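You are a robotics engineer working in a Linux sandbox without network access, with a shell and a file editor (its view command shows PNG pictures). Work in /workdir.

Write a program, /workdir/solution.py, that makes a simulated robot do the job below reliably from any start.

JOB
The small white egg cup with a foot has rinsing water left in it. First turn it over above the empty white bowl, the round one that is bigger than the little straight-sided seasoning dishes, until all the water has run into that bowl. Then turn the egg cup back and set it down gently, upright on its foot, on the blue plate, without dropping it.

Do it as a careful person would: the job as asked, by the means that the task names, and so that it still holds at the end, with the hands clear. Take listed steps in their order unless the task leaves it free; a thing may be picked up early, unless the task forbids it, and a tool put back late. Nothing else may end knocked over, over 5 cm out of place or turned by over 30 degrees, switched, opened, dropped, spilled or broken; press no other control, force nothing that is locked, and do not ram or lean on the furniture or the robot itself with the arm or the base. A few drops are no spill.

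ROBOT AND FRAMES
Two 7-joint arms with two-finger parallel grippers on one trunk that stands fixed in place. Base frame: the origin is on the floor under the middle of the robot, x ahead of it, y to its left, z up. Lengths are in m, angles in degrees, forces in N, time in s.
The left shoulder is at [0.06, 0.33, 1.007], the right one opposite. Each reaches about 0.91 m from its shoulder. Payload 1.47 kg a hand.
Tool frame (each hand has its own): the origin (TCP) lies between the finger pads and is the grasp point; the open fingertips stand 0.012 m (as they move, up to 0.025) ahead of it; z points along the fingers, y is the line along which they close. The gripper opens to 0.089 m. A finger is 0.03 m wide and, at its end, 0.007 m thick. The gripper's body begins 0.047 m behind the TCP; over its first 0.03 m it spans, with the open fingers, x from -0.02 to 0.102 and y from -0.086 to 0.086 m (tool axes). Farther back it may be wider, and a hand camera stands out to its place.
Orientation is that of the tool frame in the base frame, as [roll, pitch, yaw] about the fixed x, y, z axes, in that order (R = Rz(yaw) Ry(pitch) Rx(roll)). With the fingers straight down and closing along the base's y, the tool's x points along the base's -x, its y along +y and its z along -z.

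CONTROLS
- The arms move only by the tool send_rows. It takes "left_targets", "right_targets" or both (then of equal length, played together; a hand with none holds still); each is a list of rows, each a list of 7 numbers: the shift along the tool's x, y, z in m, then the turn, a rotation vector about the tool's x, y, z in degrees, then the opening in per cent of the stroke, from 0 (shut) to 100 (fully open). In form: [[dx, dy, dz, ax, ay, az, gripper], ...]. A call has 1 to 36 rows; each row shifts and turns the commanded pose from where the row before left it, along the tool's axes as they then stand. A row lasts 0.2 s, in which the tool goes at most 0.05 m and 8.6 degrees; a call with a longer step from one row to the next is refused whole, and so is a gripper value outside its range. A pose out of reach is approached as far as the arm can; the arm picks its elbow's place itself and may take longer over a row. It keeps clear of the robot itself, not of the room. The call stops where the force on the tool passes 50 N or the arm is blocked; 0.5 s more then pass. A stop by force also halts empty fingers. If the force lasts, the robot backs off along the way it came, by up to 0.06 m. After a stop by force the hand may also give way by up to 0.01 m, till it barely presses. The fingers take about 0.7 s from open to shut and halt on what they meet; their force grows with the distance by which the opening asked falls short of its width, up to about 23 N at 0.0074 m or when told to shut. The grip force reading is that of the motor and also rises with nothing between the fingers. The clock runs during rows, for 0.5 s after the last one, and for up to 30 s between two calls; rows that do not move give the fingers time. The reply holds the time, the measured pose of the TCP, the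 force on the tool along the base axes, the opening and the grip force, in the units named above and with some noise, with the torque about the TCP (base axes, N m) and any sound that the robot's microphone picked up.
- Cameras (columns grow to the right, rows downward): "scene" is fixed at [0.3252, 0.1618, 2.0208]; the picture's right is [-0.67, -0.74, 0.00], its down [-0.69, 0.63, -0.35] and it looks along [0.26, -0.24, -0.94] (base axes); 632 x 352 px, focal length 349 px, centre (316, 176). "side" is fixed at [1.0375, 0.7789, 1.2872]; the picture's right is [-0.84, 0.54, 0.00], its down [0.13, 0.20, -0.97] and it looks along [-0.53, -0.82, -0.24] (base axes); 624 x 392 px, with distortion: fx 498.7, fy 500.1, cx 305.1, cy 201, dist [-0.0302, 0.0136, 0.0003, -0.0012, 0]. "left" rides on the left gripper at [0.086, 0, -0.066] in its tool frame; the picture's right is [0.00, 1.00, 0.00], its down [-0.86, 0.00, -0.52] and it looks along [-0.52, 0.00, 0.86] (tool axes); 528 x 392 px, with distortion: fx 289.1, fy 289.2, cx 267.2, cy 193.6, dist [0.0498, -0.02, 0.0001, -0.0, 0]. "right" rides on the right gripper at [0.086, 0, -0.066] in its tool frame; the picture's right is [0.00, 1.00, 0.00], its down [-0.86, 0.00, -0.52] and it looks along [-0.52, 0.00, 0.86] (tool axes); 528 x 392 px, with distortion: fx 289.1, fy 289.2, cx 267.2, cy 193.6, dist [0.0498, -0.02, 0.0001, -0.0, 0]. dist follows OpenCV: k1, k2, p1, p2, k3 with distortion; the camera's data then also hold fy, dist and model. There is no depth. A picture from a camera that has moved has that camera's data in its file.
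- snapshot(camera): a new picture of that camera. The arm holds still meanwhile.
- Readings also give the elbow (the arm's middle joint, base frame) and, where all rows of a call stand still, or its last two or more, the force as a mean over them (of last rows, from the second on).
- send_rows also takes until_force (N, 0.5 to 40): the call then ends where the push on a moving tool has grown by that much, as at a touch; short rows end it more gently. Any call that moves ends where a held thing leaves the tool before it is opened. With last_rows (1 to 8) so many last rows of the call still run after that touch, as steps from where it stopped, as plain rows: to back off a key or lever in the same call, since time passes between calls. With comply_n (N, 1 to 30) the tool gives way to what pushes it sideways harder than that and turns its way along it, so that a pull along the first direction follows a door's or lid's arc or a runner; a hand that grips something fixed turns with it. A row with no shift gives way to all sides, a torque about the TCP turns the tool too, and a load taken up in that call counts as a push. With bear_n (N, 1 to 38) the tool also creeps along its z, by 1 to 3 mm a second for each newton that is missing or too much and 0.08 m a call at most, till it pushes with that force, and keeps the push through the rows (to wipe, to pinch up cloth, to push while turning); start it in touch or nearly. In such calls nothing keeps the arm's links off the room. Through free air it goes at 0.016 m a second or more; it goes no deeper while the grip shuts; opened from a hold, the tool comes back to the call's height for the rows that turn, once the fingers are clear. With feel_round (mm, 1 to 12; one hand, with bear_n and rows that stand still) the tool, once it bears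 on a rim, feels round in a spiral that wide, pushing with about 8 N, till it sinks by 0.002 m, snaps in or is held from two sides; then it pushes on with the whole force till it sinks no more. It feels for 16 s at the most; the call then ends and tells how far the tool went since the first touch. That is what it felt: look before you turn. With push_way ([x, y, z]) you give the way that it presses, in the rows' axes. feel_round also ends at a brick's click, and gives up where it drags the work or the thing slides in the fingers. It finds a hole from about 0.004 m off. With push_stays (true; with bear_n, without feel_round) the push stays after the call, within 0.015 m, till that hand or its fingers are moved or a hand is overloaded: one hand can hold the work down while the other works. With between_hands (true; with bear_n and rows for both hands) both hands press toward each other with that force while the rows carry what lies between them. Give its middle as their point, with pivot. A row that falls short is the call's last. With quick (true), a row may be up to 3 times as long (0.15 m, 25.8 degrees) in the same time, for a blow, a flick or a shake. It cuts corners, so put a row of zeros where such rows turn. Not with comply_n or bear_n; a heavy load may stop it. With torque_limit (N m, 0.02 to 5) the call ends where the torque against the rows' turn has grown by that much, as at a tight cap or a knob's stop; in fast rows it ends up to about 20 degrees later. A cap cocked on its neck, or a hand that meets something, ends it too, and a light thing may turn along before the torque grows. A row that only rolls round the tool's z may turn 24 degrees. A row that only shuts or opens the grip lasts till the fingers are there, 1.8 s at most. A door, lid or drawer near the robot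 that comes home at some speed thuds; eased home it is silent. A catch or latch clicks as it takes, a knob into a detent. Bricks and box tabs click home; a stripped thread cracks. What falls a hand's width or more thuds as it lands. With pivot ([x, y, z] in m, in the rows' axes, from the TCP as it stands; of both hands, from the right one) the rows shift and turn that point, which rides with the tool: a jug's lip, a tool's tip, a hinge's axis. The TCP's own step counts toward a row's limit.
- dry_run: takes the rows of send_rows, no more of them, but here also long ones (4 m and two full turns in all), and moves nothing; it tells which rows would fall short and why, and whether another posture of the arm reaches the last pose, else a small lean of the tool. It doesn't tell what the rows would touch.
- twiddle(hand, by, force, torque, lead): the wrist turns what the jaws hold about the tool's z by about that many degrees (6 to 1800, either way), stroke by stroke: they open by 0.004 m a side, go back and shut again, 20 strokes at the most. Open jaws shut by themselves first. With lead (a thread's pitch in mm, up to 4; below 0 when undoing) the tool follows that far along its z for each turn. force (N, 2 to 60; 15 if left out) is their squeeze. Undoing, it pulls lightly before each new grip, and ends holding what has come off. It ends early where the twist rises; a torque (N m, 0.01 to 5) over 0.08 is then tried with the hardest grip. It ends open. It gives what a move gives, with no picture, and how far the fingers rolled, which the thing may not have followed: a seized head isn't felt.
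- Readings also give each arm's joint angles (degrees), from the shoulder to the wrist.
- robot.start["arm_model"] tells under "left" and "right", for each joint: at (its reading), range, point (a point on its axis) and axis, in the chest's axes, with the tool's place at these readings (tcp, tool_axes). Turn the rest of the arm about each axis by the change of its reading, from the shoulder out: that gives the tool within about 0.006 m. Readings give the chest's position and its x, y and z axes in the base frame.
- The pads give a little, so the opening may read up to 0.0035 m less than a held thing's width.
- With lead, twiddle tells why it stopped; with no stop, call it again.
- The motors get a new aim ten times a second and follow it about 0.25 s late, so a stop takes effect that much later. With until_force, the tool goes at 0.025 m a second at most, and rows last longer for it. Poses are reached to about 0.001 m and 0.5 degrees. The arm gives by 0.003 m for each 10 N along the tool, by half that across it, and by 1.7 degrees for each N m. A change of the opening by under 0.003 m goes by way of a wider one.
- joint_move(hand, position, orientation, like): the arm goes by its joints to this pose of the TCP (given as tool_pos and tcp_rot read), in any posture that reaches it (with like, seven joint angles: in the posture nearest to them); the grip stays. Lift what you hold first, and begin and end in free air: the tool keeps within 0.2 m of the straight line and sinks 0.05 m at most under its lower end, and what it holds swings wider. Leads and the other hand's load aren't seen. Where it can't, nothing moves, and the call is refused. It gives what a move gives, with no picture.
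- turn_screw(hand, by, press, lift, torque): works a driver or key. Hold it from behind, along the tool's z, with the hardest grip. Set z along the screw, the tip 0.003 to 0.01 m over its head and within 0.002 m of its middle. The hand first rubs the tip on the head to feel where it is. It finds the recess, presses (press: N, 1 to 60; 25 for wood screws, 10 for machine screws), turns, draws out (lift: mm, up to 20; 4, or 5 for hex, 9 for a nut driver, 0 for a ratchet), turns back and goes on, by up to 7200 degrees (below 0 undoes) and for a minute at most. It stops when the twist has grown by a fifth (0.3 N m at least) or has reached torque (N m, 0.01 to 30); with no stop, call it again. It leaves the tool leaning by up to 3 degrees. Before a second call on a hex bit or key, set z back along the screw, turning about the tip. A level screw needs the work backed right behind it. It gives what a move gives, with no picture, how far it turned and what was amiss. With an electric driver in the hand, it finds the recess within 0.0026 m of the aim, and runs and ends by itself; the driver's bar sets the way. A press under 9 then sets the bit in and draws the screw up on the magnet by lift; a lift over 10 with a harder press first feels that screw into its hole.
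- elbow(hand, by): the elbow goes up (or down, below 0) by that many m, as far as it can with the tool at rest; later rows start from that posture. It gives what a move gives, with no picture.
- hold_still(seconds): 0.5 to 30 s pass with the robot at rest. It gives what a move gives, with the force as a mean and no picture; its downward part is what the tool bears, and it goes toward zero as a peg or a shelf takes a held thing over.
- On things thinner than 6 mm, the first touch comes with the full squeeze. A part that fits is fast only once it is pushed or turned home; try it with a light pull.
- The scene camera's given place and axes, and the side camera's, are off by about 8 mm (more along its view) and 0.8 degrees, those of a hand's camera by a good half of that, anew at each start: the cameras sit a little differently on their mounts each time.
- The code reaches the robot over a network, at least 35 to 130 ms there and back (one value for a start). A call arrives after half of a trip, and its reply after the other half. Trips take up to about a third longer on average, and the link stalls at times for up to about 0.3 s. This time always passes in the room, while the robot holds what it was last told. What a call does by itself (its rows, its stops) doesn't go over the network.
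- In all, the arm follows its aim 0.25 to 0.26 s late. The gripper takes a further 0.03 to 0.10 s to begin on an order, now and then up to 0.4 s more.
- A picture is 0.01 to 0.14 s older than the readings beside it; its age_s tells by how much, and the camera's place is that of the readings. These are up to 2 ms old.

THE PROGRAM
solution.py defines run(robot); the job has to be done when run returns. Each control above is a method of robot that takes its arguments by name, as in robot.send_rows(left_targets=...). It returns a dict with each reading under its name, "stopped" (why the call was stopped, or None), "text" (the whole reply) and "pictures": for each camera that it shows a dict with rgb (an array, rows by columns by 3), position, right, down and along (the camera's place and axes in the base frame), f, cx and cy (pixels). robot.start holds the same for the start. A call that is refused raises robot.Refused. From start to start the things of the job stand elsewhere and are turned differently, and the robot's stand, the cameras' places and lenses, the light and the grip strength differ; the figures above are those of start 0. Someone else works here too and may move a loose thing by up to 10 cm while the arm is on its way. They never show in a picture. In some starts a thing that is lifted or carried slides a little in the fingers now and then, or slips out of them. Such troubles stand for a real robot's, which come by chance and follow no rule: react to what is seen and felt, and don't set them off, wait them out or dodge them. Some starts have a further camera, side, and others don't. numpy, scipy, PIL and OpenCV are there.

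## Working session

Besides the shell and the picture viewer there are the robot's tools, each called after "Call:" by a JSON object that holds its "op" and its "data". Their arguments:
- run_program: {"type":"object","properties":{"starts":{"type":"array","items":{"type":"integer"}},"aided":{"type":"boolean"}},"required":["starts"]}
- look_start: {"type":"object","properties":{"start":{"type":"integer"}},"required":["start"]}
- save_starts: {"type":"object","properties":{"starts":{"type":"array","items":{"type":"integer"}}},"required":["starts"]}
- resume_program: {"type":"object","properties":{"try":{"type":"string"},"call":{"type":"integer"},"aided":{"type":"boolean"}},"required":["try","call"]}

Start 0 reads:
time_s: 0.0
left_tool_pos: [0.3025, 0.1054, 1.2807]
left_tcp_rot: [180.0, 0.0, 180.0]
left_wrist_force: [-0.6, 0.0, 0.1]
left_ft_torque: [-0.03, -0.04, 0.01]
left_finger_gap: 0.0887
left_finger_force: 0.1
left_joint angles: [38.2, -13.4, 3.4, 76.6, 0.9, 116.7, -138.1]
left_elbow: [0.0463, 0.3371, 1.3028]
right_tool_pos: [0.3444, -0.187, 1.2733]
right_tcp_rot: [180.0, 0.0, 180.0]
right_wrist_force: [0.6, -0.4, 0.1]
right_ft_torque: [0.02, 0.02, 0.0]
right_finger_gap: 0.0886
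right_finger_force: 0.0
right_joint angles: [72.8, -20.6, -29.7, 80.7, -11.3, 116.9, -140.5]
right_elbow: [0.0661, -0.3962, 1.2947]
chest position: [-0.0001, 0.0001, 1.0071]
chest axes: [[1.0, -0.0002, 0.0], [0.0002, 1.0, 0.0], [0.0, 0.0, 1.0]]
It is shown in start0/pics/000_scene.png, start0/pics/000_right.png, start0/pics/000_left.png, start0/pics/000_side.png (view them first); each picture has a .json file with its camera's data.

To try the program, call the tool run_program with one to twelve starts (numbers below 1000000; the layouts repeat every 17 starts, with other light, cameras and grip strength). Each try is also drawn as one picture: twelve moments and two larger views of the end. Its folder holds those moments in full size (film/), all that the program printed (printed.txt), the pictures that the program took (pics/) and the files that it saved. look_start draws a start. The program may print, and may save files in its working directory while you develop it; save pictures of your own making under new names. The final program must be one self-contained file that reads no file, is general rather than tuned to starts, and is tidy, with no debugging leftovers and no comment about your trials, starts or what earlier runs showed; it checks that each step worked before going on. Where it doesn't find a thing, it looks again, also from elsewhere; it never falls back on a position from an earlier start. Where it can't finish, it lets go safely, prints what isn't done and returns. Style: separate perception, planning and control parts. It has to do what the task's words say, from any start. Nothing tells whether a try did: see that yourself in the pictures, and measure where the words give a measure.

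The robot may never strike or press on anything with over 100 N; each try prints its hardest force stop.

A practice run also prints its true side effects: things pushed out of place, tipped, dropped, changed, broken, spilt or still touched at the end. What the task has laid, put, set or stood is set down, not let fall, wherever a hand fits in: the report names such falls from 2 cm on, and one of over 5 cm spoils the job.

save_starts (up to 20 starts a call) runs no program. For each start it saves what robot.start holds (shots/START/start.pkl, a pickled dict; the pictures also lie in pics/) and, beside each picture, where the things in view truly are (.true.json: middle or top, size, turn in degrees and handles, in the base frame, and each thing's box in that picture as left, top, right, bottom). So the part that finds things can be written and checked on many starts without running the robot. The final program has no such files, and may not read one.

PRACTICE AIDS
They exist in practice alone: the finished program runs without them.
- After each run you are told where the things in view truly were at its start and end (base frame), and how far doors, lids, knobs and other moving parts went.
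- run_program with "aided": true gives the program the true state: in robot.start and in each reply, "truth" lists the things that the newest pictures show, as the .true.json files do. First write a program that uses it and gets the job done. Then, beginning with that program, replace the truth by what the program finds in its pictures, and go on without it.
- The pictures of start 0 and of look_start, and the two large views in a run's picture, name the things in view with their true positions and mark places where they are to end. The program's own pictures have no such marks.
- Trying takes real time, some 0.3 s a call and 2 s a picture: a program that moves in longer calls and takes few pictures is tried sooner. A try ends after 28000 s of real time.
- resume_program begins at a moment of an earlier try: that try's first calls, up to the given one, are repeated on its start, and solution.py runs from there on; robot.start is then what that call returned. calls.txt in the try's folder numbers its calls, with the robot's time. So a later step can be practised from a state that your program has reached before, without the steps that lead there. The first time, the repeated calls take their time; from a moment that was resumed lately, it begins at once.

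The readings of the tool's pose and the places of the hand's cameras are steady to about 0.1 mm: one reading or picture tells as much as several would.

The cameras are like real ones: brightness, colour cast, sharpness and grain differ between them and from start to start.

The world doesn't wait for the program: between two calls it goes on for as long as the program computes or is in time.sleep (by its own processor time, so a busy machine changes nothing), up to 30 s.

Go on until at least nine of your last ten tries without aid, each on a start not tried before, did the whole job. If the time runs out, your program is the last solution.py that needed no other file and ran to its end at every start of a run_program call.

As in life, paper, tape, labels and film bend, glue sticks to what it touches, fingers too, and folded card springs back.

```bash
cd /workdir; ls -laR . | head -50; cat start0/pics/*.json; nproc; python3 -V
```

```text
.:
total 16
drwxr-xr-x  4 agent agent 4096 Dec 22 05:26 .
drwxr-xr-x 22 root  root  4096 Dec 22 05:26 ..
drwxr-xr-x  2 agent agent 4096 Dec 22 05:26 pics
drwxr-xr-x  3 agent agent 4096 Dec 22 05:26 start0

./pics:
total 8
drwxr-xr-x 2 agent agent 4096 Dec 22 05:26 .
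drwxr-xr-x 4 agent agent 4096 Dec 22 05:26 ..

./start0:
total 12
drwxr-xr-x 3 agent agent 4096 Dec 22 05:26 .
drwxr-xr-x 4 agent agent 4096 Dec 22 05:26 ..
drwxr-xr-x 2 agent agent 4096 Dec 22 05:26 pics

./start0/pics:
total 1116
drwxr-xr-x 2 agent agent   4096 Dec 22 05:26 .
drwxr-xr-x 3 agent agent   4096 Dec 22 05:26 ..
-rw-r--r-- 1 agent agent    269 Jan  1  1970 000_left.json
-rw-r--r-- 1 agent agent 241780 Jan  1  1970 000_left.png
-rw-r--r-- 1 agent agent    271 Jan  1  1970 000_right.json
-rw-r--r-- 1 agent agent 241670 Jan  1  1970 000_right.png
-rw-r--r-- 1 agent agent    196 Jan  1  1970 000_scene.json
-rw-r--r-- 1 agent agent 325389 Jan  1  1970 000_scene.png
-rw-r--r-- 1 agent agent    277 Jan  1  1970 000_side.json
-rw-r--r-- 1 agent agent 296063 Jan  1  1970 000_side.png
{"position": [0.2152, 0.1054, 1.347], "right": [-0.0001, 1.0, 0.0004], "down": [0.8565, -0.0001, 0.5161], "along": [0.5161, 0.0004, -0.8565], "f": 289.1, "cx": 267.2, "cy": 193.6, "fy": 289.2, "dist": [0.0498, -0.02, 0.0001, -0.0, 0], "model": "radial", "age_s": 0.041}{"position": [0.2583, -0.1869, 1.3396], "right": [-0.0001, 1.0, 0.0004], "down": [0.8567, -0.0002, 0.5158], "along": [0.5158, 0.0004, -0.8567], "f": 289.1, "cx": 267.2, "cy": 193.6, "fy": 289.2, "dist": [0.0498, -0.02, 0.0001, -0.0, 0], "model": "radial", "age_s": 0.046}{"position": [0.3252, 0.1618, 2.0208], "right": [-0.6731, -0.7396, 0.0], "down": [-0.6922, 0.63, -0.3522], "along": [0.2604, -0.237, -0.9359], "f": 348.9, "cx": 316.0, "cy": 176.0, "age_s": 0.017}{"position": [1.0375, 0.7789, 1.2872], "right": [-0.8403, 0.5422, 0.0], "down": [0.1307, 0.2026, -0.9705], "along": [-0.5262, -0.8155, -0.2411], "f": 498.7, "cx": 305.1, "cy": 201.0, "fy": 500.1, "dist": [-0.0302, 0.0136, 0.0003, -0.0012, 0], "model": "radial", "age_s":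 0.036}2
Python 3.13.15
```

View /workdir/start0/pics/000_scene.png

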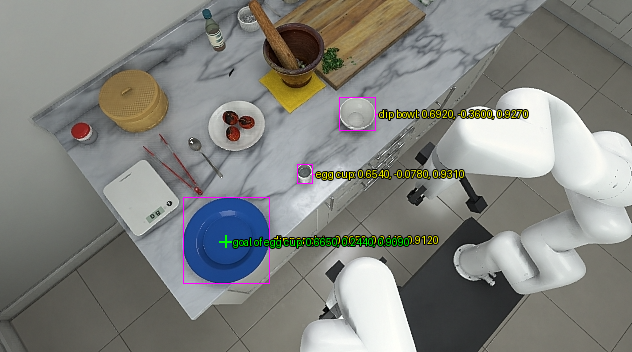

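View /workdir/start0/pics/000_right.png

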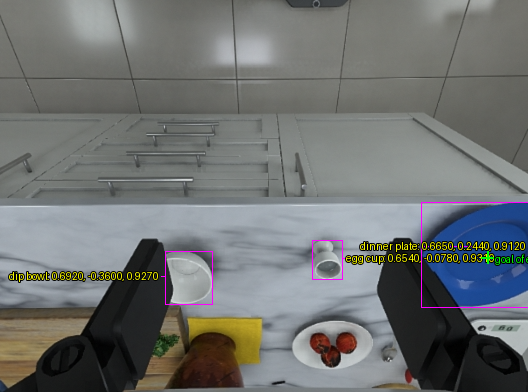

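View /workdir/start0/pics/000_left.png

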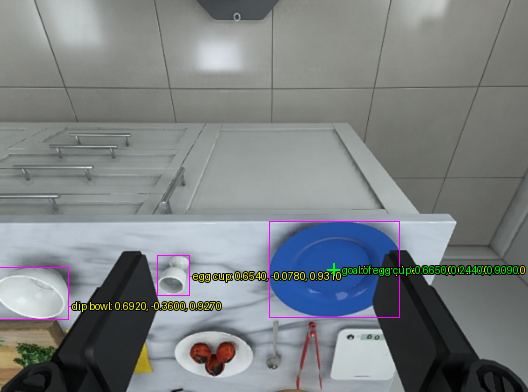

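View /workdir/start0/pics/000_side.png

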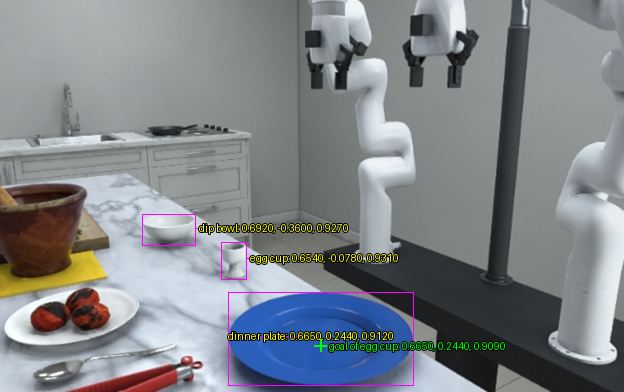

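Call:
{"op": "save_starts", "data": {"starts": [0,1,2,3,4,5,6,7,8,9,10,11,12,13,14,15,16]}}

```text
shots/0: start.pkl, pics/000_scene.true.json, pics/000_right.true.json, pics/000_left.true.json, pics/000_side.true.json
shots/1: start.pkl, pics/000_scene.true.json, pics/000_right.true.json, pics/000_left.true.json, pics/000_side.true.json
shots/2: start.pkl, pics/000_scene.true.json, pics/000_right.true.json, pics/000_left.true.json, pics/000_side.true.json
shots/3: start.pkl, pics/000_scene.true.json, pics/000_right.true.json, pics/000_left.true.json, pics/000_side.true.json
shots/4: start.pkl, pics/000_scene.true.json, pics/000_right.true.json, pics/000_left.true.json, pics/000_side.true.json
shots/5: start.pkl, pics/000_scene.true.json, pics/000_right.true.json, pics/000_left.true.json, pics/000_side.true.json
shots/6: start.pkl, pics/000_scene.true.json, pics/000_right.true.json, pics/000_left.true.json, pics/000_side.true.json
shots/7: start.pkl, pics/000_scene.true.json, pics/000_right.true.json, pics/000_left.true.json, pics/000_side.true.json
shots/8: start.pkl, pics/000_scene.true.json, pics/000_right.true.json, pics/000_left.true.json, pics/000_side.true.json
shots/9: start.pkl, pics/000_scene.true.json, pics/000_right.true.json, pics/000_left.true.json, pics/000_side.true.json
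shots/10: start.pkl, pics/000_scene.true.json, pics/000_right.true.json, pics/000_left.true.json, pics/000_side.true.json
shots/11: start.pkl, pics/000_scene.true.json, pics/000_right.true.json, pics/000_left.true.json, pics/000_side.true.json
shots/12: start.pkl, pics/000_scene.true.json, pics/000_right.true.json, pics/000_left.true.json, pics/000_side.true.json
shots/13: start.pkl, pics/000_scene.true.json, pics/000_right.true.json, pics/000_left.true.json, pics/000_side.true.json
shots/14: start.pkl, pics/000_scene.true.json, pics/000_right.true.json, pics/000_left.true.json, pics/000_side.true.json
shots/15: start.pkl, pics/000_scene.true.json, pics/000_right.true.json, pics/000_left.true.json, pics/000_side.true.json
shots/16: start.pkl, pics/000_scene.true.json, pics/000_right.true.json, pics/000_left.true.json, pics/000_side.true.json
```

```bash
cd /workdir; ls shots/0 shots/0/pics; cat shots/0/pics/000_scene.true.json; echo; python3 -c "
import pickle,numpy as np
s=pickle.load(open('shots/0/start.pkl','rb'))
for k,v in s.items():
    if k=='pictures':
        for c,p in v.items(): print(c,{a:(b.shape if hasattr(b,'shape') else b) for a,b in p.items()})
    else: print(k,repr(v))
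"; pip list 2>/dev/null
```

```text
shots/0:
pics
start.pkl

shots/0/pics:
000_left.json
000_left.png
000_left.true.json
000_right.json
000_right.png
000_right.true.json
000_scene.json
000_scene.png
000_scene.true.json
000_side.json
000_side.png
000_side.true.json
{"time_s": 0.0, "things": [{"name": "egg cup", "centre": [0.654, -0.078, 0.931], "size": [0.05, 0.05, 0.062], "yaw": 21.0, "tilt": 0, "foot_top_z": [0.9, 0.962], "box": [297, 164, 312, 183]}, {"name": "dip bowl", "centre": [0.692, -0.36, 0.927], "size": [0.125, 0.123, 0.055], "yaw": 20.0, "tilt": 0, "foot_top_z": [0.9, 0.955], "box": [339, 97, 375, 130]}, {"name": "dinner plate", "centre": [0.665, 0.244, 0.912], "size": [0.27, 0.266, 0.025], "yaw": -167.0, "tilt": 0, "foot_top_z": [0.9, 0.925], "box": [183, 197, 269, 283]}]}
stopped None
text 'time_s: 0.0\nleft_tool_pos: [0.3025, 0.1054, 1.2807]\nleft_tcp_rot: [180.0, 0.0, 180.0]\nleft_wrist_force: [-0.6, 0.0, 0.1]\nleft_ft_torque: [-0.03, -0.04, 0.01]\nleft_finger_gap: 0.0887\nleft_finger_force: 0.1\nleft_joint angles: [38.2, -13.4, 3.4, 76.6, 0.9, 116.7, -138.1]\nleft_elbow: [0.0463, 0.3371, 1.3028]\nright_tool_pos: [0.3444, -0.187, 1.2733]\nright_tcp_rot: [180.0, 0.0, 180.0]\nright_wrist_force: [0.6, -0.4, 0.1]\nright_ft_torque: [0.02, 0.02, 0.0]\nright_finger_gap: 0.0886\nright_finger_force: 0.0\nright_joint angles: [72.8, -20.6, -29.7, 80.7, -11.3, 116.9, -140.5]\nright_elbow: [0.0661, -0.3962, 1.2947]\nchest position: [-0.0001, 0.0001, 1.0071]\nchest axes: [[1.0, -0.0002, 0.0], [0.0002, 1.0, 0.0], [0.0, 0.0, 1.0]]'
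time_s 0.0
left_tool_pos [0.3025, 0.1054, 1.2807]
left_tcp_rot [180.0, 0.0, 180.0]
left_wrist_force [-0.6, 0.0, 0.1]
left_ft_torque [-0.03, -0.04, 0.01]
left_finger_gap 0.0887
left_finger_force 0.1
left_joint angles [38.2, -13.4, 3.4, 76.6, 0.9, 116.7, -138.1]
left_elbow [0.0463, 0.3371, 1.3028]
right_tool_pos [0.3444, -0.187, 1.2733]
right_tcp_rot [180.0, 0.0, 180.0]
right_wrist_force [0.6, -0.4, 0.1]
right_ft_torque [0.02, 0.02, 0.0]
right_finger_gap 0.0886
right_finger_force 0.0
right_joint angles [72.8, -20.6, -29.7, 80.7, -11.3, 116.9, -140.5]
right_elbow [0.0661, -0.3962, 1.2947]
chest position [-0.0001, 0.0001, 1.0071]
chest axes [[1.0, -0.0002, 0.0], [0.0002, 1.0, 0.0], [0.0, 0.0, 1.0]]
scene {'position': (3,), 'right': (3,), 'down': (3,), 'along': (3,), 'f': 348.9, 'cx': 316.0, 'cy': 176.0, 'age_s': 0.017, 'rgb': (352, 632, 3)}
right {'position': (3,), 'right': (3,), 'down': (3,), 'along': (3,), 'f': 289.1, 'cx': 267.2, 'cy': 193.6, 'fy': 289.2, 'dist': (5,), 'model': 'radial', 'age_s': 0.046, 'rgb': (392, 528, 3)}
left {'position': (3,), 'right': (3,), 'down': (3,), 'along': (3,), 'f': 289.1, 'cx': 267.2, 'cy': 193.6, 'fy': 289.2, 'dist': (5,), 'model': 'radial', 'age_s': 0.041, 'rgb': (392, 528, 3)}
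side {'position': (3,), 'right': (3,), 'down': (3,), 'along': (3,), 'f': 498.7, 'cx': 305.1, 'cy': 201.0, 'fy': 500.1, 'dist': (5,), 'model': 'radial', 'age_s': 0.036, 'rgb': (392, 624, 3)}
arm_model {'left': {'at': [38.2, -13.36, 3.38, 76.59, 0.88, 116.74, -138.13], 'range': [[-175.0, 175.0], [-116.0, 118.0], [-175.0, 175.0], [-3.0, 181.0], [-175.0, 175.0], [-95.0, 178.0], [-175.0, 175.0]], 'point': [[0.06, 0.33, 0.0], [0.06, 0.33, 0.0], [0.0068, 0.3719, 0.2851], [0.045, 0.3379, 0.2972], [0.2459, 0.1561, 0.5205], [0.2459, 0.1561, 0.5205], [0.3025, 0.1054, 0.4235]], 'axis': [[0.0, 0.0, -1.0], [0.6184, 0.7859, 0.0], [0.1816, -0.1429, -0.9729], [0.6623, 0.7491, 0.0136], [-0.6649, 0.5961, -0.45], [0.6675, 0.7446, 0.0], [0.0, 0.0001, 1.0]], 'slides': [False, False, False, False, False, False, False], 'tcp': [0.3025, 0.1054, 0.2737], 'tool_axes': [[-1.0, 0.0002, 0.0], [0.0002, 1.0, -0.0001], [0.0, -0.0001, -1.0]]}, 'right': {'at': [72.76, -20.63, -29.75, 80.74, -11.28, 116.93, -140.52], 'range': [[-175.0, 175.0], [-116.0, 118.0], [-175.0, 175.0], [-3.0, 181.0], [-175.0, 175.0], [-95.0, 178.0], [-175.0, 175.0]], 'point': [[0.06, -0.33, 0.0], [0.06, -0.33, 0.0], [0.0294, -0.4286, 0.2742], [0.0669, -0.3956, 0.2903], [0.2859, -0.2351, 0.513], [0.2859, -0.2351, 0.513], [0.3445, -0.1868, 0.416]], 'axis': [[0.0, 0.0, 1.0], [-0.9551, 0.2964, 0.0], [-0.1044, -0.3365, 0.9359], [-0.6916, 0.7008, 0.1748], [0.6886, 0.5667, 0.4525], [-0.6356, 0.772, 0.0004], [-0.0006, 0.0, -1.0]], 'slides': [False, False, False, False, False, False, False], 'tcp': [0.3444, -0.1868, 0.2662], 'tool_axes': [[-1.0, 0.0002, 0.0006], [0.0002, 1.0, 0.0], [-0.0006, 0.0, -1.0]]}}
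```

```bash
cd /workdir; python3 -c "
import pickle,json,numpy as np
for i in range(17):
    s=pickle.load(open(f'shots/{i}/start.pkl','rb'))
    t=json.load(open(f'shots/{i}/pics/000_scene.true.json'))
    print(i, s['left_tool_pos'], s['right_tool_pos'], s['chest position'], list(s['pictures']), s['pictures']['scene']['position'],s['pictures']['scene']['rgb'].shape, s['pictures']['scene']['f'])
    print('   ',t)
"
```

```text
0 [0.3025, 0.1054, 1.2807] [0.3444, -0.187, 1.2733] [-0.0001, 0.0001, 1.0071] ['scene', 'right', 'left', 'side'] [0.3252 0.1618 2.0208] (352, 632, 3) 348.9
    {'time_s': 0.0, 'things': [{'name': 'egg cup', 'centre': [0.654, -0.078, 0.931], 'size': [0.05, 0.05, 0.062], 'yaw': 21.0, 'tilt': 0, 'foot_top_z': [0.9, 0.962], 'box': [297, 164, 312, 183]}, {'name': 'dip bowl', 'centre': [0.692, -0.36, 0.927], 'size': [0.125, 0.123, 0.055], 'yaw': 20.0, 'tilt': 0, 'foot_top_z': [0.9, 0.955], 'box': [339, 97, 375, 130]}, {'name': 'dinner plate', 'centre': [0.665, 0.244, 0.912], 'size': [0.27, 0.266, 0.025], 'yaw': -167.0, 'tilt': 0, 'foot_top_z': [0.9, 0.925], 'box': [183, 197, 269, 283]}]}
1 [0.3254, 0.2176, 1.2683] [0.3837, -0.0797, 1.206] [0.0002, 0.0, 1.0071] ['scene', 'right', 'left', 'side'] [1.055  0.0945 2.1837] (352, 632, 3) 483.6
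    {'time_s': 0.0, 'things': [{'name': 'egg cup', 'centre': [0.635, -0.12, 0.931], 'size': [0.05, 0.05, 0.062], 'yaw': 154.0, 'tilt': 0, 'foot_top_z': [0.9, 0.962], 'box': [223, 209, 244, 233]}, {'name': 'dip bowl', 'centre': [0.715, 0.025, 0.927], 'size': [0.125, 0.123, 0.055], 'yaw': -171.0, 'tilt': 0, 'foot_top_z': [0.9, 0.955], 'box': [263, 224, 311, 271]}, {'name': 'dinner plate', 'centre': [0.72, 0.305, 0.912], 'size': [0.27, 0.266, 0.025], 'yaw': 1.0, 'tilt': 0, 'foot_top_z': [0.9, 0.925], 'box': [342, 202, 444, 301]}]}
2 [0.3026, 0.1055, 1.2878] [0.3496, -0.1761, 1.239] [0.0001, 0.0, 1.0071] ['scene', 'right', 'left', 'side'] [0.8871 0.0751 1.9188] (352, 632, 3) 417.2
    {'time_s': 0.0, 'things': [{'name': 'egg cup', 'centre': [0.681, -0.048, 0.931], 'size': [0.05, 0.05, 0.062], 'yaw': 72.0, 'tilt': 0, 'foot_top_z': [0.9, 0.962], 'box': [269, 237, 291, 262]}, {'name': 'dip bowl', 'centre': [0.638, -0.204, 0.927], 'size': [0.125, 0.123, 0.055], 'yaw': -123.0, 'tilt': 0, 'foot_top_z': [0.9, 0.955], 'box': [193, 195, 246, 246]}, {'name': 'dinner plate', 'centre': [0.661, 0.244, 0.912], 'size': [0.27, 0.266, 0.025], 'yaw': 85.0, 'tilt': 0, 'foot_top_z': [0.9, 0.925], 'box': [348, 207, 464, 323]}]}
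3 [0.3052, 0.097, 1.3013] [0.3614, -0.1507, 1.2059] [0.0001, -0.0001, 1.007] ['scene', 'right', 'left', 'side'] [0.6187 0.0829 1.9936] (352, 632, 3) 410.4
    {'time_s': 0.0, 'things': [{'name': 'egg cup', 'centre': [0.588, -0.056, 0.931], 'size': [0.05, 0.05, 0.062], 'yaw': -89.0, 'tilt': 0, 'foot_top_z': [0.9, 0.962], 'box': [265, 211, 285, 231]}, {'name': 'dip bowl', 'centre': [0.584, -0.243, 0.927], 'size': [0.125, 0.123, 0.055], 'yaw': -94.0, 'tilt': 0, 'foot_top_z': [0.9, 0.955], 'box': [190, 158, 239, 206]}, {'name': 'dinner plate', 'centre': [0.601, 0.294, 0.912], 'size': [0.27, 0.266, 0.025], 'yaw': -176.0, 'tilt': 0, 'foot_top_z': [0.9, 0.925], 'box': [338, 245, 447, 352]}]}
4 [0.3757, 0.1102, 1.2061] [0.3428, -0.1892, 1.2363] [-0.0002, 0.0, 1.0069] ['scene', 'right', 'left', 'side'] [ 0.8679 -0.0471  1.8923] (352, 632, 3) 483.6
    {'time_s': 0.0, 'things': [{'name': 'egg cup', 'centre': [0.73, -0.08, 0.931], 'size': [0.05, 0.05, 0.062], 'yaw': 43.0, 'tilt': 0, 'foot_top_z': [0.9, 0.962], 'box': [274, 276, 300, 304]}, {'name': 'dip bowl', 'centre': [0.578, -0.205, 0.927], 'size': [0.125, 0.123, 0.055], 'yaw': 169.0, 'tilt': 0, 'foot_top_z': [0.9, 0.955], 'box': [184, 194, 247, 254]}, {'name': 'dinner plate', 'centre': [0.609, 0.238, 0.912], 'size': [0.27, 0.266, 0.025], 'yaw': 3.0, 'tilt': 0, 'foot_top_z': [0.9, 0.925], 'box': [366, 152, 494, 275]}]}
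5 [0.3742, 0.1156, 1.206] [0.3532, -0.1691, 1.2523] [-0.0001, -0.0, 1.007] ['scene', 'right', 'left', 'side'] [ 0.8432 -0.1159  1.9249] (352, 632, 3) 463.7
    {'time_s': 0.0, 'things': [{'name': 'egg cup', 'centre': [0.801, -0.038, 0.931], 'size': [0.05, 0.05, 0.062], 'yaw': -119.0, 'tilt': 0, 'foot_top_z': [0.9, 0.962], 'box': [334, 282, 358, 307]}, {'name': 'dip bowl', 'centre': [0.646, -0.289, 0.927], 'size': [0.125, 0.123, 0.055], 'yaw': -22.0, 'tilt': 0, 'foot_top_z': [0.9, 0.955], 'box': [184, 214, 243, 273]}, {'name': 'dinner plate', 'centre': [0.71, 0.16, 0.912], 'size': [0.27, 0.266, 0.025], 'yaw': -90.0, 'tilt': 0, 'foot_top_z': [0.9, 0.925], 'box': [364, 177, 488, 300]}]}
6 [0.3656, 0.1409, 1.2061] [0.3494, -0.1764, 1.2309] [-0.0001, -0.0001, 1.0071] ['scene', 'right', 'left', 'side'] [0.8997 0.2079 1.9532] (352, 632, 3) 412.8
    {'time_s': 0.0, 'things': [{'name': 'egg cup', 'centre': [0.584, -0.214, 0.931], 'size': [0.05, 0.05, 0.062], 'yaw': -103.0, 'tilt': 0, 'foot_top_z': [0.9, 0.962], 'box': [213, 153, 234, 177]}, {'name': 'dip bowl', 'centre': [0.729, -0.157, 0.927], 'size': [0.125, 0.123, 0.055], 'yaw': 155.0, 'tilt': 0, 'foot_top_z': [0.9, 0.955], 'box': [187, 195, 237, 242]}, {'name': 'dinner plate', 'centre': [0.682, 0.304, 0.912], 'size': [0.27, 0.266, 0.025], 'yaw': 82.0, 'tilt': 0, 'foot_top_z': [0.9, 0.925], 'box': [331, 231, 442, 344]}]}
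7 [0.3771, 0.1048, 1.2059] [0.3363, -0.2008, 1.2478] [0.0001, 0.0001, 1.0071] ['scene', 'right', 'left', 'side'] [0.6277 0.003  2.0291] (352, 632, 3) 435.4
    {'time_s': 0.0, 'things': [{'name': 'egg cup', 'centre': [0.563, -0.144, 0.931], 'size': [0.05, 0.05, 0.062], 'yaw': 98.0, 'tilt': 0, 'foot_top_z': [0.9, 0.962], 'box': [284, 188, 305, 210]}, {'name': 'dip bowl', 'centre': [0.646, -0.403, 0.927], 'size': [0.125, 0.123, 0.055], 'yaw': 162.0, 'tilt': 0, 'foot_top_z': [0.9, 0.955], 'box': [177, 124, 227, 171]}, {'name': 'dinner plate', 'centre': [0.601, 0.16, 0.912], 'size': [0.27, 0.266, 0.025], 'yaw': -92.0, 'tilt': 0, 'foot_top_z': [0.9, 0.925], 'box': [313, 245, 424, 352]}]}
8 [0.3484, 0.179, 1.2515] [0.362, -0.1489, 1.2272] [-0.0, 0.0002, 1.0071] ['scene', 'right', 'left', 'side'] [0.8879 0.2013 1.93  ] (352, 632, 3) 410.8
    {'time_s': 0.0, 'things': [{'name': 'egg cup', 'centre': [0.601, -0.071, 0.931], 'size': [0.05, 0.05, 0.062], 'yaw': 12.0, 'tilt': 0, 'foot_top_z': [0.9, 0.962], 'box': [265, 193, 285, 218]}, {'name': 'dip bowl', 'centre': [0.653, -0.212, 0.927], 'size': [0.125, 0.123, 0.055], 'yaw': 44.0, 'tilt': 0, 'foot_top_z': [0.9, 0.955], 'box': [193, 174, 242, 219]}, {'name': 'dinner plate', 'centre': [0.656, 0.279, 0.912], 'size': [0.27, 0.266, 0.025], 'yaw': 177.0, 'tilt': 0, 'foot_top_z': [0.9, 0.925], 'box': [335, 236, 449, 352]}]}
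9 [0.3731, 0.1198, 1.206] [0.3686, -0.1324, 1.2058] [0.0, -0.0002, 1.0072] ['scene', 'right', 'left', 'side'] [0.8629 0.3792 2.272 ] (352, 632, 3) 474.6
    {'time_s': 0.0, 'things': [{'name': 'egg cup', 'centre': [0.588, 0.049, 0.931], 'size': [0.05, 0.05, 0.062], 'yaw': 10.0, 'tilt': 0, 'foot_top_z': [0.9, 0.962], 'box': [319, 210, 336, 232]}, {'name': 'dip bowl', 'centre': [0.655, -0.293, 0.927], 'size': [0.125, 0.123, 0.055], 'yaw': 169.0, 'tilt': 0, 'foot_top_z': [0.9, 0.955], 'box': [225, 129, 265, 166]}, {'name': 'dinner plate', 'centre': [0.71, 0.26, 0.912], 'size': [0.27, 0.266, 0.025], 'yaw': -90.0, 'tilt': 0, 'foot_top_z': [0.9, 0.925], 'box': [289, 258, 386, 352]}]}
10 [0.3893, 0.042, 1.297] [0.2873, -0.2663, 1.2827] [0.0, 0.0001, 1.0071] ['scene', 'right', 'left', 'side'] [ 0.674  -0.103   2.0365] (352, 632, 3) 417.2
    {'time_s': 0.0, 'things': [{'name': 'egg cup', 'centre': [0.663, -0.184, 0.931], 'size': [0.05, 0.05, 0.062], 'yaw': 92.0, 'tilt': 0, 'foot_top_z': [0.9, 0.962], 'box': [296, 181, 315, 200]}, {'name': 'dip bowl', 'centre': [0.745, -0.456, 0.927], 'size': [0.125, 0.123, 0.055], 'yaw': -105.0, 'tilt': 0, 'foot_top_z': [0.9, 0.955], 'box': [199, 99, 246, 145]}, {'name': 'dinner plate', 'centre': [0.738, 0.067, 0.912], 'size': [0.27, 0.266, 0.025], 'yaw': 86.0, 'tilt': 0, 'foot_top_z': [0.9, 0.925], 'box': [283, 235, 386, 341]}]}
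11 [0.375, 0.1132, 1.2061] [0.3547, -0.166, 1.2564] [0.0, -0.0, 1.0068] ['scene', 'right', 'left', 'side'] [0.6189 0.1323 2.0607] (352, 632, 3) 326.0
    {'time_s': 0.0, 'things': [{'name': 'egg cup', 'centre': [0.659, -0.055, 0.931], 'size': [0.05, 0.05, 0.062], 'yaw': -144.0, 'tilt': 0, 'foot_top_z': [0.9, 0.962], 'box': [275, 197, 290, 213]}, {'name': 'dip bowl', 'centre': [0.67, -0.436, 0.927], 'size': [0.125, 0.123, 0.055], 'yaw': 30.0, 'tilt': 0, 'foot_top_z': [0.9, 0.955], 'box': [235, 92, 269, 124]}, {'name': 'dinner plate', 'centre': [0.664, 0.228, 0.912], 'size': [0.27, 0.266, 0.025], 'yaw': 101.0, 'tilt': 0, 'foot_top_z': [0.9, 0.925], 'box': [265, 246, 346, 331]}]}
12 [0.3826, 0.0829, 1.2059] [0.3409, -0.1923, 1.206] [0.0001, 0.0001, 1.0071] ['scene', 'right', 'left', 'side'] [ 0.8908 -0.2034  1.9855] (352, 632, 3) 442.1
    {'time_s': 0.0, 'things': [{'name': 'egg cup', 'centre': [0.63, -0.065, 0.931], 'size': [0.05, 0.05, 0.062], 'yaw': 111.0, 'tilt': 0, 'foot_top_z': [0.9, 0.962], 'box': [331, 186, 351, 210]}, {'name': 'dip bowl', 'centre': [0.724, -0.379, 0.927], 'size': [0.125, 0.123, 0.055], 'yaw': 37.0, 'tilt': 0, 'foot_top_z': [0.9, 0.955], 'box': [194, 244, 248, 299]}, {'name': 'dinner plate', 'centre': [0.672, 0.142, 0.912], 'size': [0.27, 0.266, 0.025], 'yaw': 101.0, 'tilt': 0, 'foot_top_z': [0.9, 0.925], 'box': [371, 143, 480, 248]}]}
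13 [0.2851, 0.1457, 1.3034] [0.3561, -0.1638, 1.2579] [0.0001, 0.0001, 1.007] ['scene', 'right', 'left', 'side'] [0.6777 0.0563 2.0388] (352, 632, 3) 469.9
    {'time_s': 0.0, 'things': [{'name': 'egg cup', 'centre': [0.721, -0.056, 0.931], 'size': [0.05, 0.05, 0.062], 'yaw': -33.0, 'tilt': 0, 'foot_top_z': [0.9, 0.962], 'box': [247, 237, 269, 259]}, {'name': 'dip bowl', 'centre': [0.709, -0.228, 0.927], 'size': [0.125, 0.123, 0.055], 'yaw': 83.0, 'tilt': 0, 'foot_top_z': [0.9, 0.955], 'box': [163, 190, 217, 245]}, {'name': 'dinner plate', 'centre': [0.655, 0.323, 0.912], 'size': [0.27, 0.266, 0.025], 'yaw': 3.0, 'tilt': 0, 'foot_top_z': [0.9, 0.925], 'box': [364, 219, 480, 337]}]}
14 [0.3115, 0.0758, 1.2727] [0.3513, -0.1724, 1.2586] [-0.0001, -0.0001, 1.007] ['scene', 'right', 'left', 'side'] [ 0.9068 -0.0277  1.9993] (352, 632, 3) 460.0
    {'time_s': 0.0, 'things': [{'name': 'egg cup', 'centre': [0.75, -0.012, 0.931], 'size': [0.05, 0.05, 0.062], 'yaw': 169.0, 'tilt': 0, 'foot_top_z': [0.9, 0.962], 'box': [323, 267, 345, 291]}, {'name': 'dip bowl', 'centre': [0.67, -0.369, 0.927], 'size': [0.125, 0.123, 0.055], 'yaw': -130.0, 'tilt': 0, 'foot_top_z': [0.9, 0.955], 'box': [162, 196, 215, 248]}, {'name': 'dinner plate', 'centre': [0.667, 0.244, 0.912], 'size': [0.27, 0.266, 0.025], 'yaw': 4.0, 'tilt': 0, 'foot_top_z': [0.9, 0.925], 'box': [390, 207, 506, 322]}]}
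15 [0.3617, 0.1506, 1.2059] [0.3478, -0.1795, 1.2281] [0.0001, 0.0002, 1.0069] ['scene', 'right', 'left', 'side'] [ 0.9054 -0.0841  2.0574] (352, 632, 3) 434.8
    {'time_s': 0.0, 'things': [{'name': 'egg cup', 'centre': [0.819, -0.182, 0.931], 'size': [0.05, 0.05, 0.062], 'yaw': 162.0, 'tilt': 0, 'foot_top_z': [0.9, 0.962], 'box': [263, 268, 283, 289]}, {'name': 'dip bowl', 'centre': [0.759, -0.347, 0.927], 'size': [0.125, 0.123, 0.055], 'yaw': -143.0, 'tilt': 0, 'foot_top_z': [0.9, 0.955], 'box': [177, 247, 228, 299]}, {'name': 'dinner plate', 'centre': [0.744, 0.337, 0.912], 'size': [0.27, 0.266, 0.025], 'yaw': -178.0, 'tilt': 0, 'foot_top_z': [0.9, 0.925], 'box': [407, 153, 509, 252]}]}
16 [0.3781, 0.1026, 1.2057] [0.2683, -0.1749, 1.3222] [-0.0, -0.0001, 1.0069] ['scene', 'right', 'left', 'side'] [ 0.6566 -0.0241  2.0803] (352, 632, 3) 314.8
    {'time_s': 0.0, 'things': [{'name': 'egg cup', 'centre': [0.717, -0.087, 0.931], 'size': [0.05, 0.05, 0.062], 'yaw': 131.0, 'tilt': 0, 'foot_top_z': [0.9, 0.962], 'box': [289, 205, 303, 219]}, {'name': 'dip bowl', 'centre': [0.73, -0.416, 0.927], 'size': [0.125, 0.123, 0.055], 'yaw': -40.0, 'tilt': 0, 'foot_top_z': [0.9, 0.955], 'box': [244, 112, 279, 145]}, {'name': 'dinner plate', 'centre': [0.76, 0.21, 0.912], 'size': [0.27, 0.266, 0.025], 'yaw': -90.0, 'tilt': 0, 'foot_top_z': [0.9, 0.925], 'box': [276, 257, 353, 338]}]}
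```

```bash
cd /workdir; mkdir -p dev view; cat > dev/mont.py <<'E'
import pickle,numpy as np,cv2,sys
def mont(ims,cols):
    h=max(i.shape[0] for i in ims); w=max(i.shape[1] for i in ims)
    rows=(len(ims)+cols-1)//cols
    M=np.zeros((rows*h,cols*w,3),np.uint8)
    for k,i in enumerate(ims):
        M[k//cols*h:k//cols*h+i.shape[0],k%cols*w:k%cols*w+i.shape[1]]=i
    return M
if __name__=='__main__':
  for cam in ['scene','side','right']:
    ims=[]
    for i in range(17):
        s=pickle.load(open(f'shots/{i}/start.pkl','rb'))
        im=s['pictures'][cam]['rgb'][:,:,::-1].copy()
        cv2.putText(im,str(i),(5,25),0,0.9,(0,255,255),2)
        ims.append(im)
    cv2.imwrite(f'view/{cam}_a.png',mont(ims[:9],3))
    cv2.imwrite(f'view/{cam}_b.png',mont(ims[9:],3))
E
python3 dev/mont.py; python3 -c "
import scipy,numpy,cv2;print(scipy.__version__,numpy.__version__,cv2.__version__)"; which gcc g++; free -g
```

```text
1.16.1 2.3.5 4.12.0
               total        used        free      shared  buff/cache   available
Mem:               3           0           3           0           0           3
Swap:              0           0           0which: no gcc in (/usr/local/sbin:/usr/local/bin:/usr/sbin:/usr/bin:/sbin:/bin)
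which: no g++ in (/usr/local/sbin:/usr/local/bin:/usr/sbin:/usr/bin:/sbin:/bin)
```

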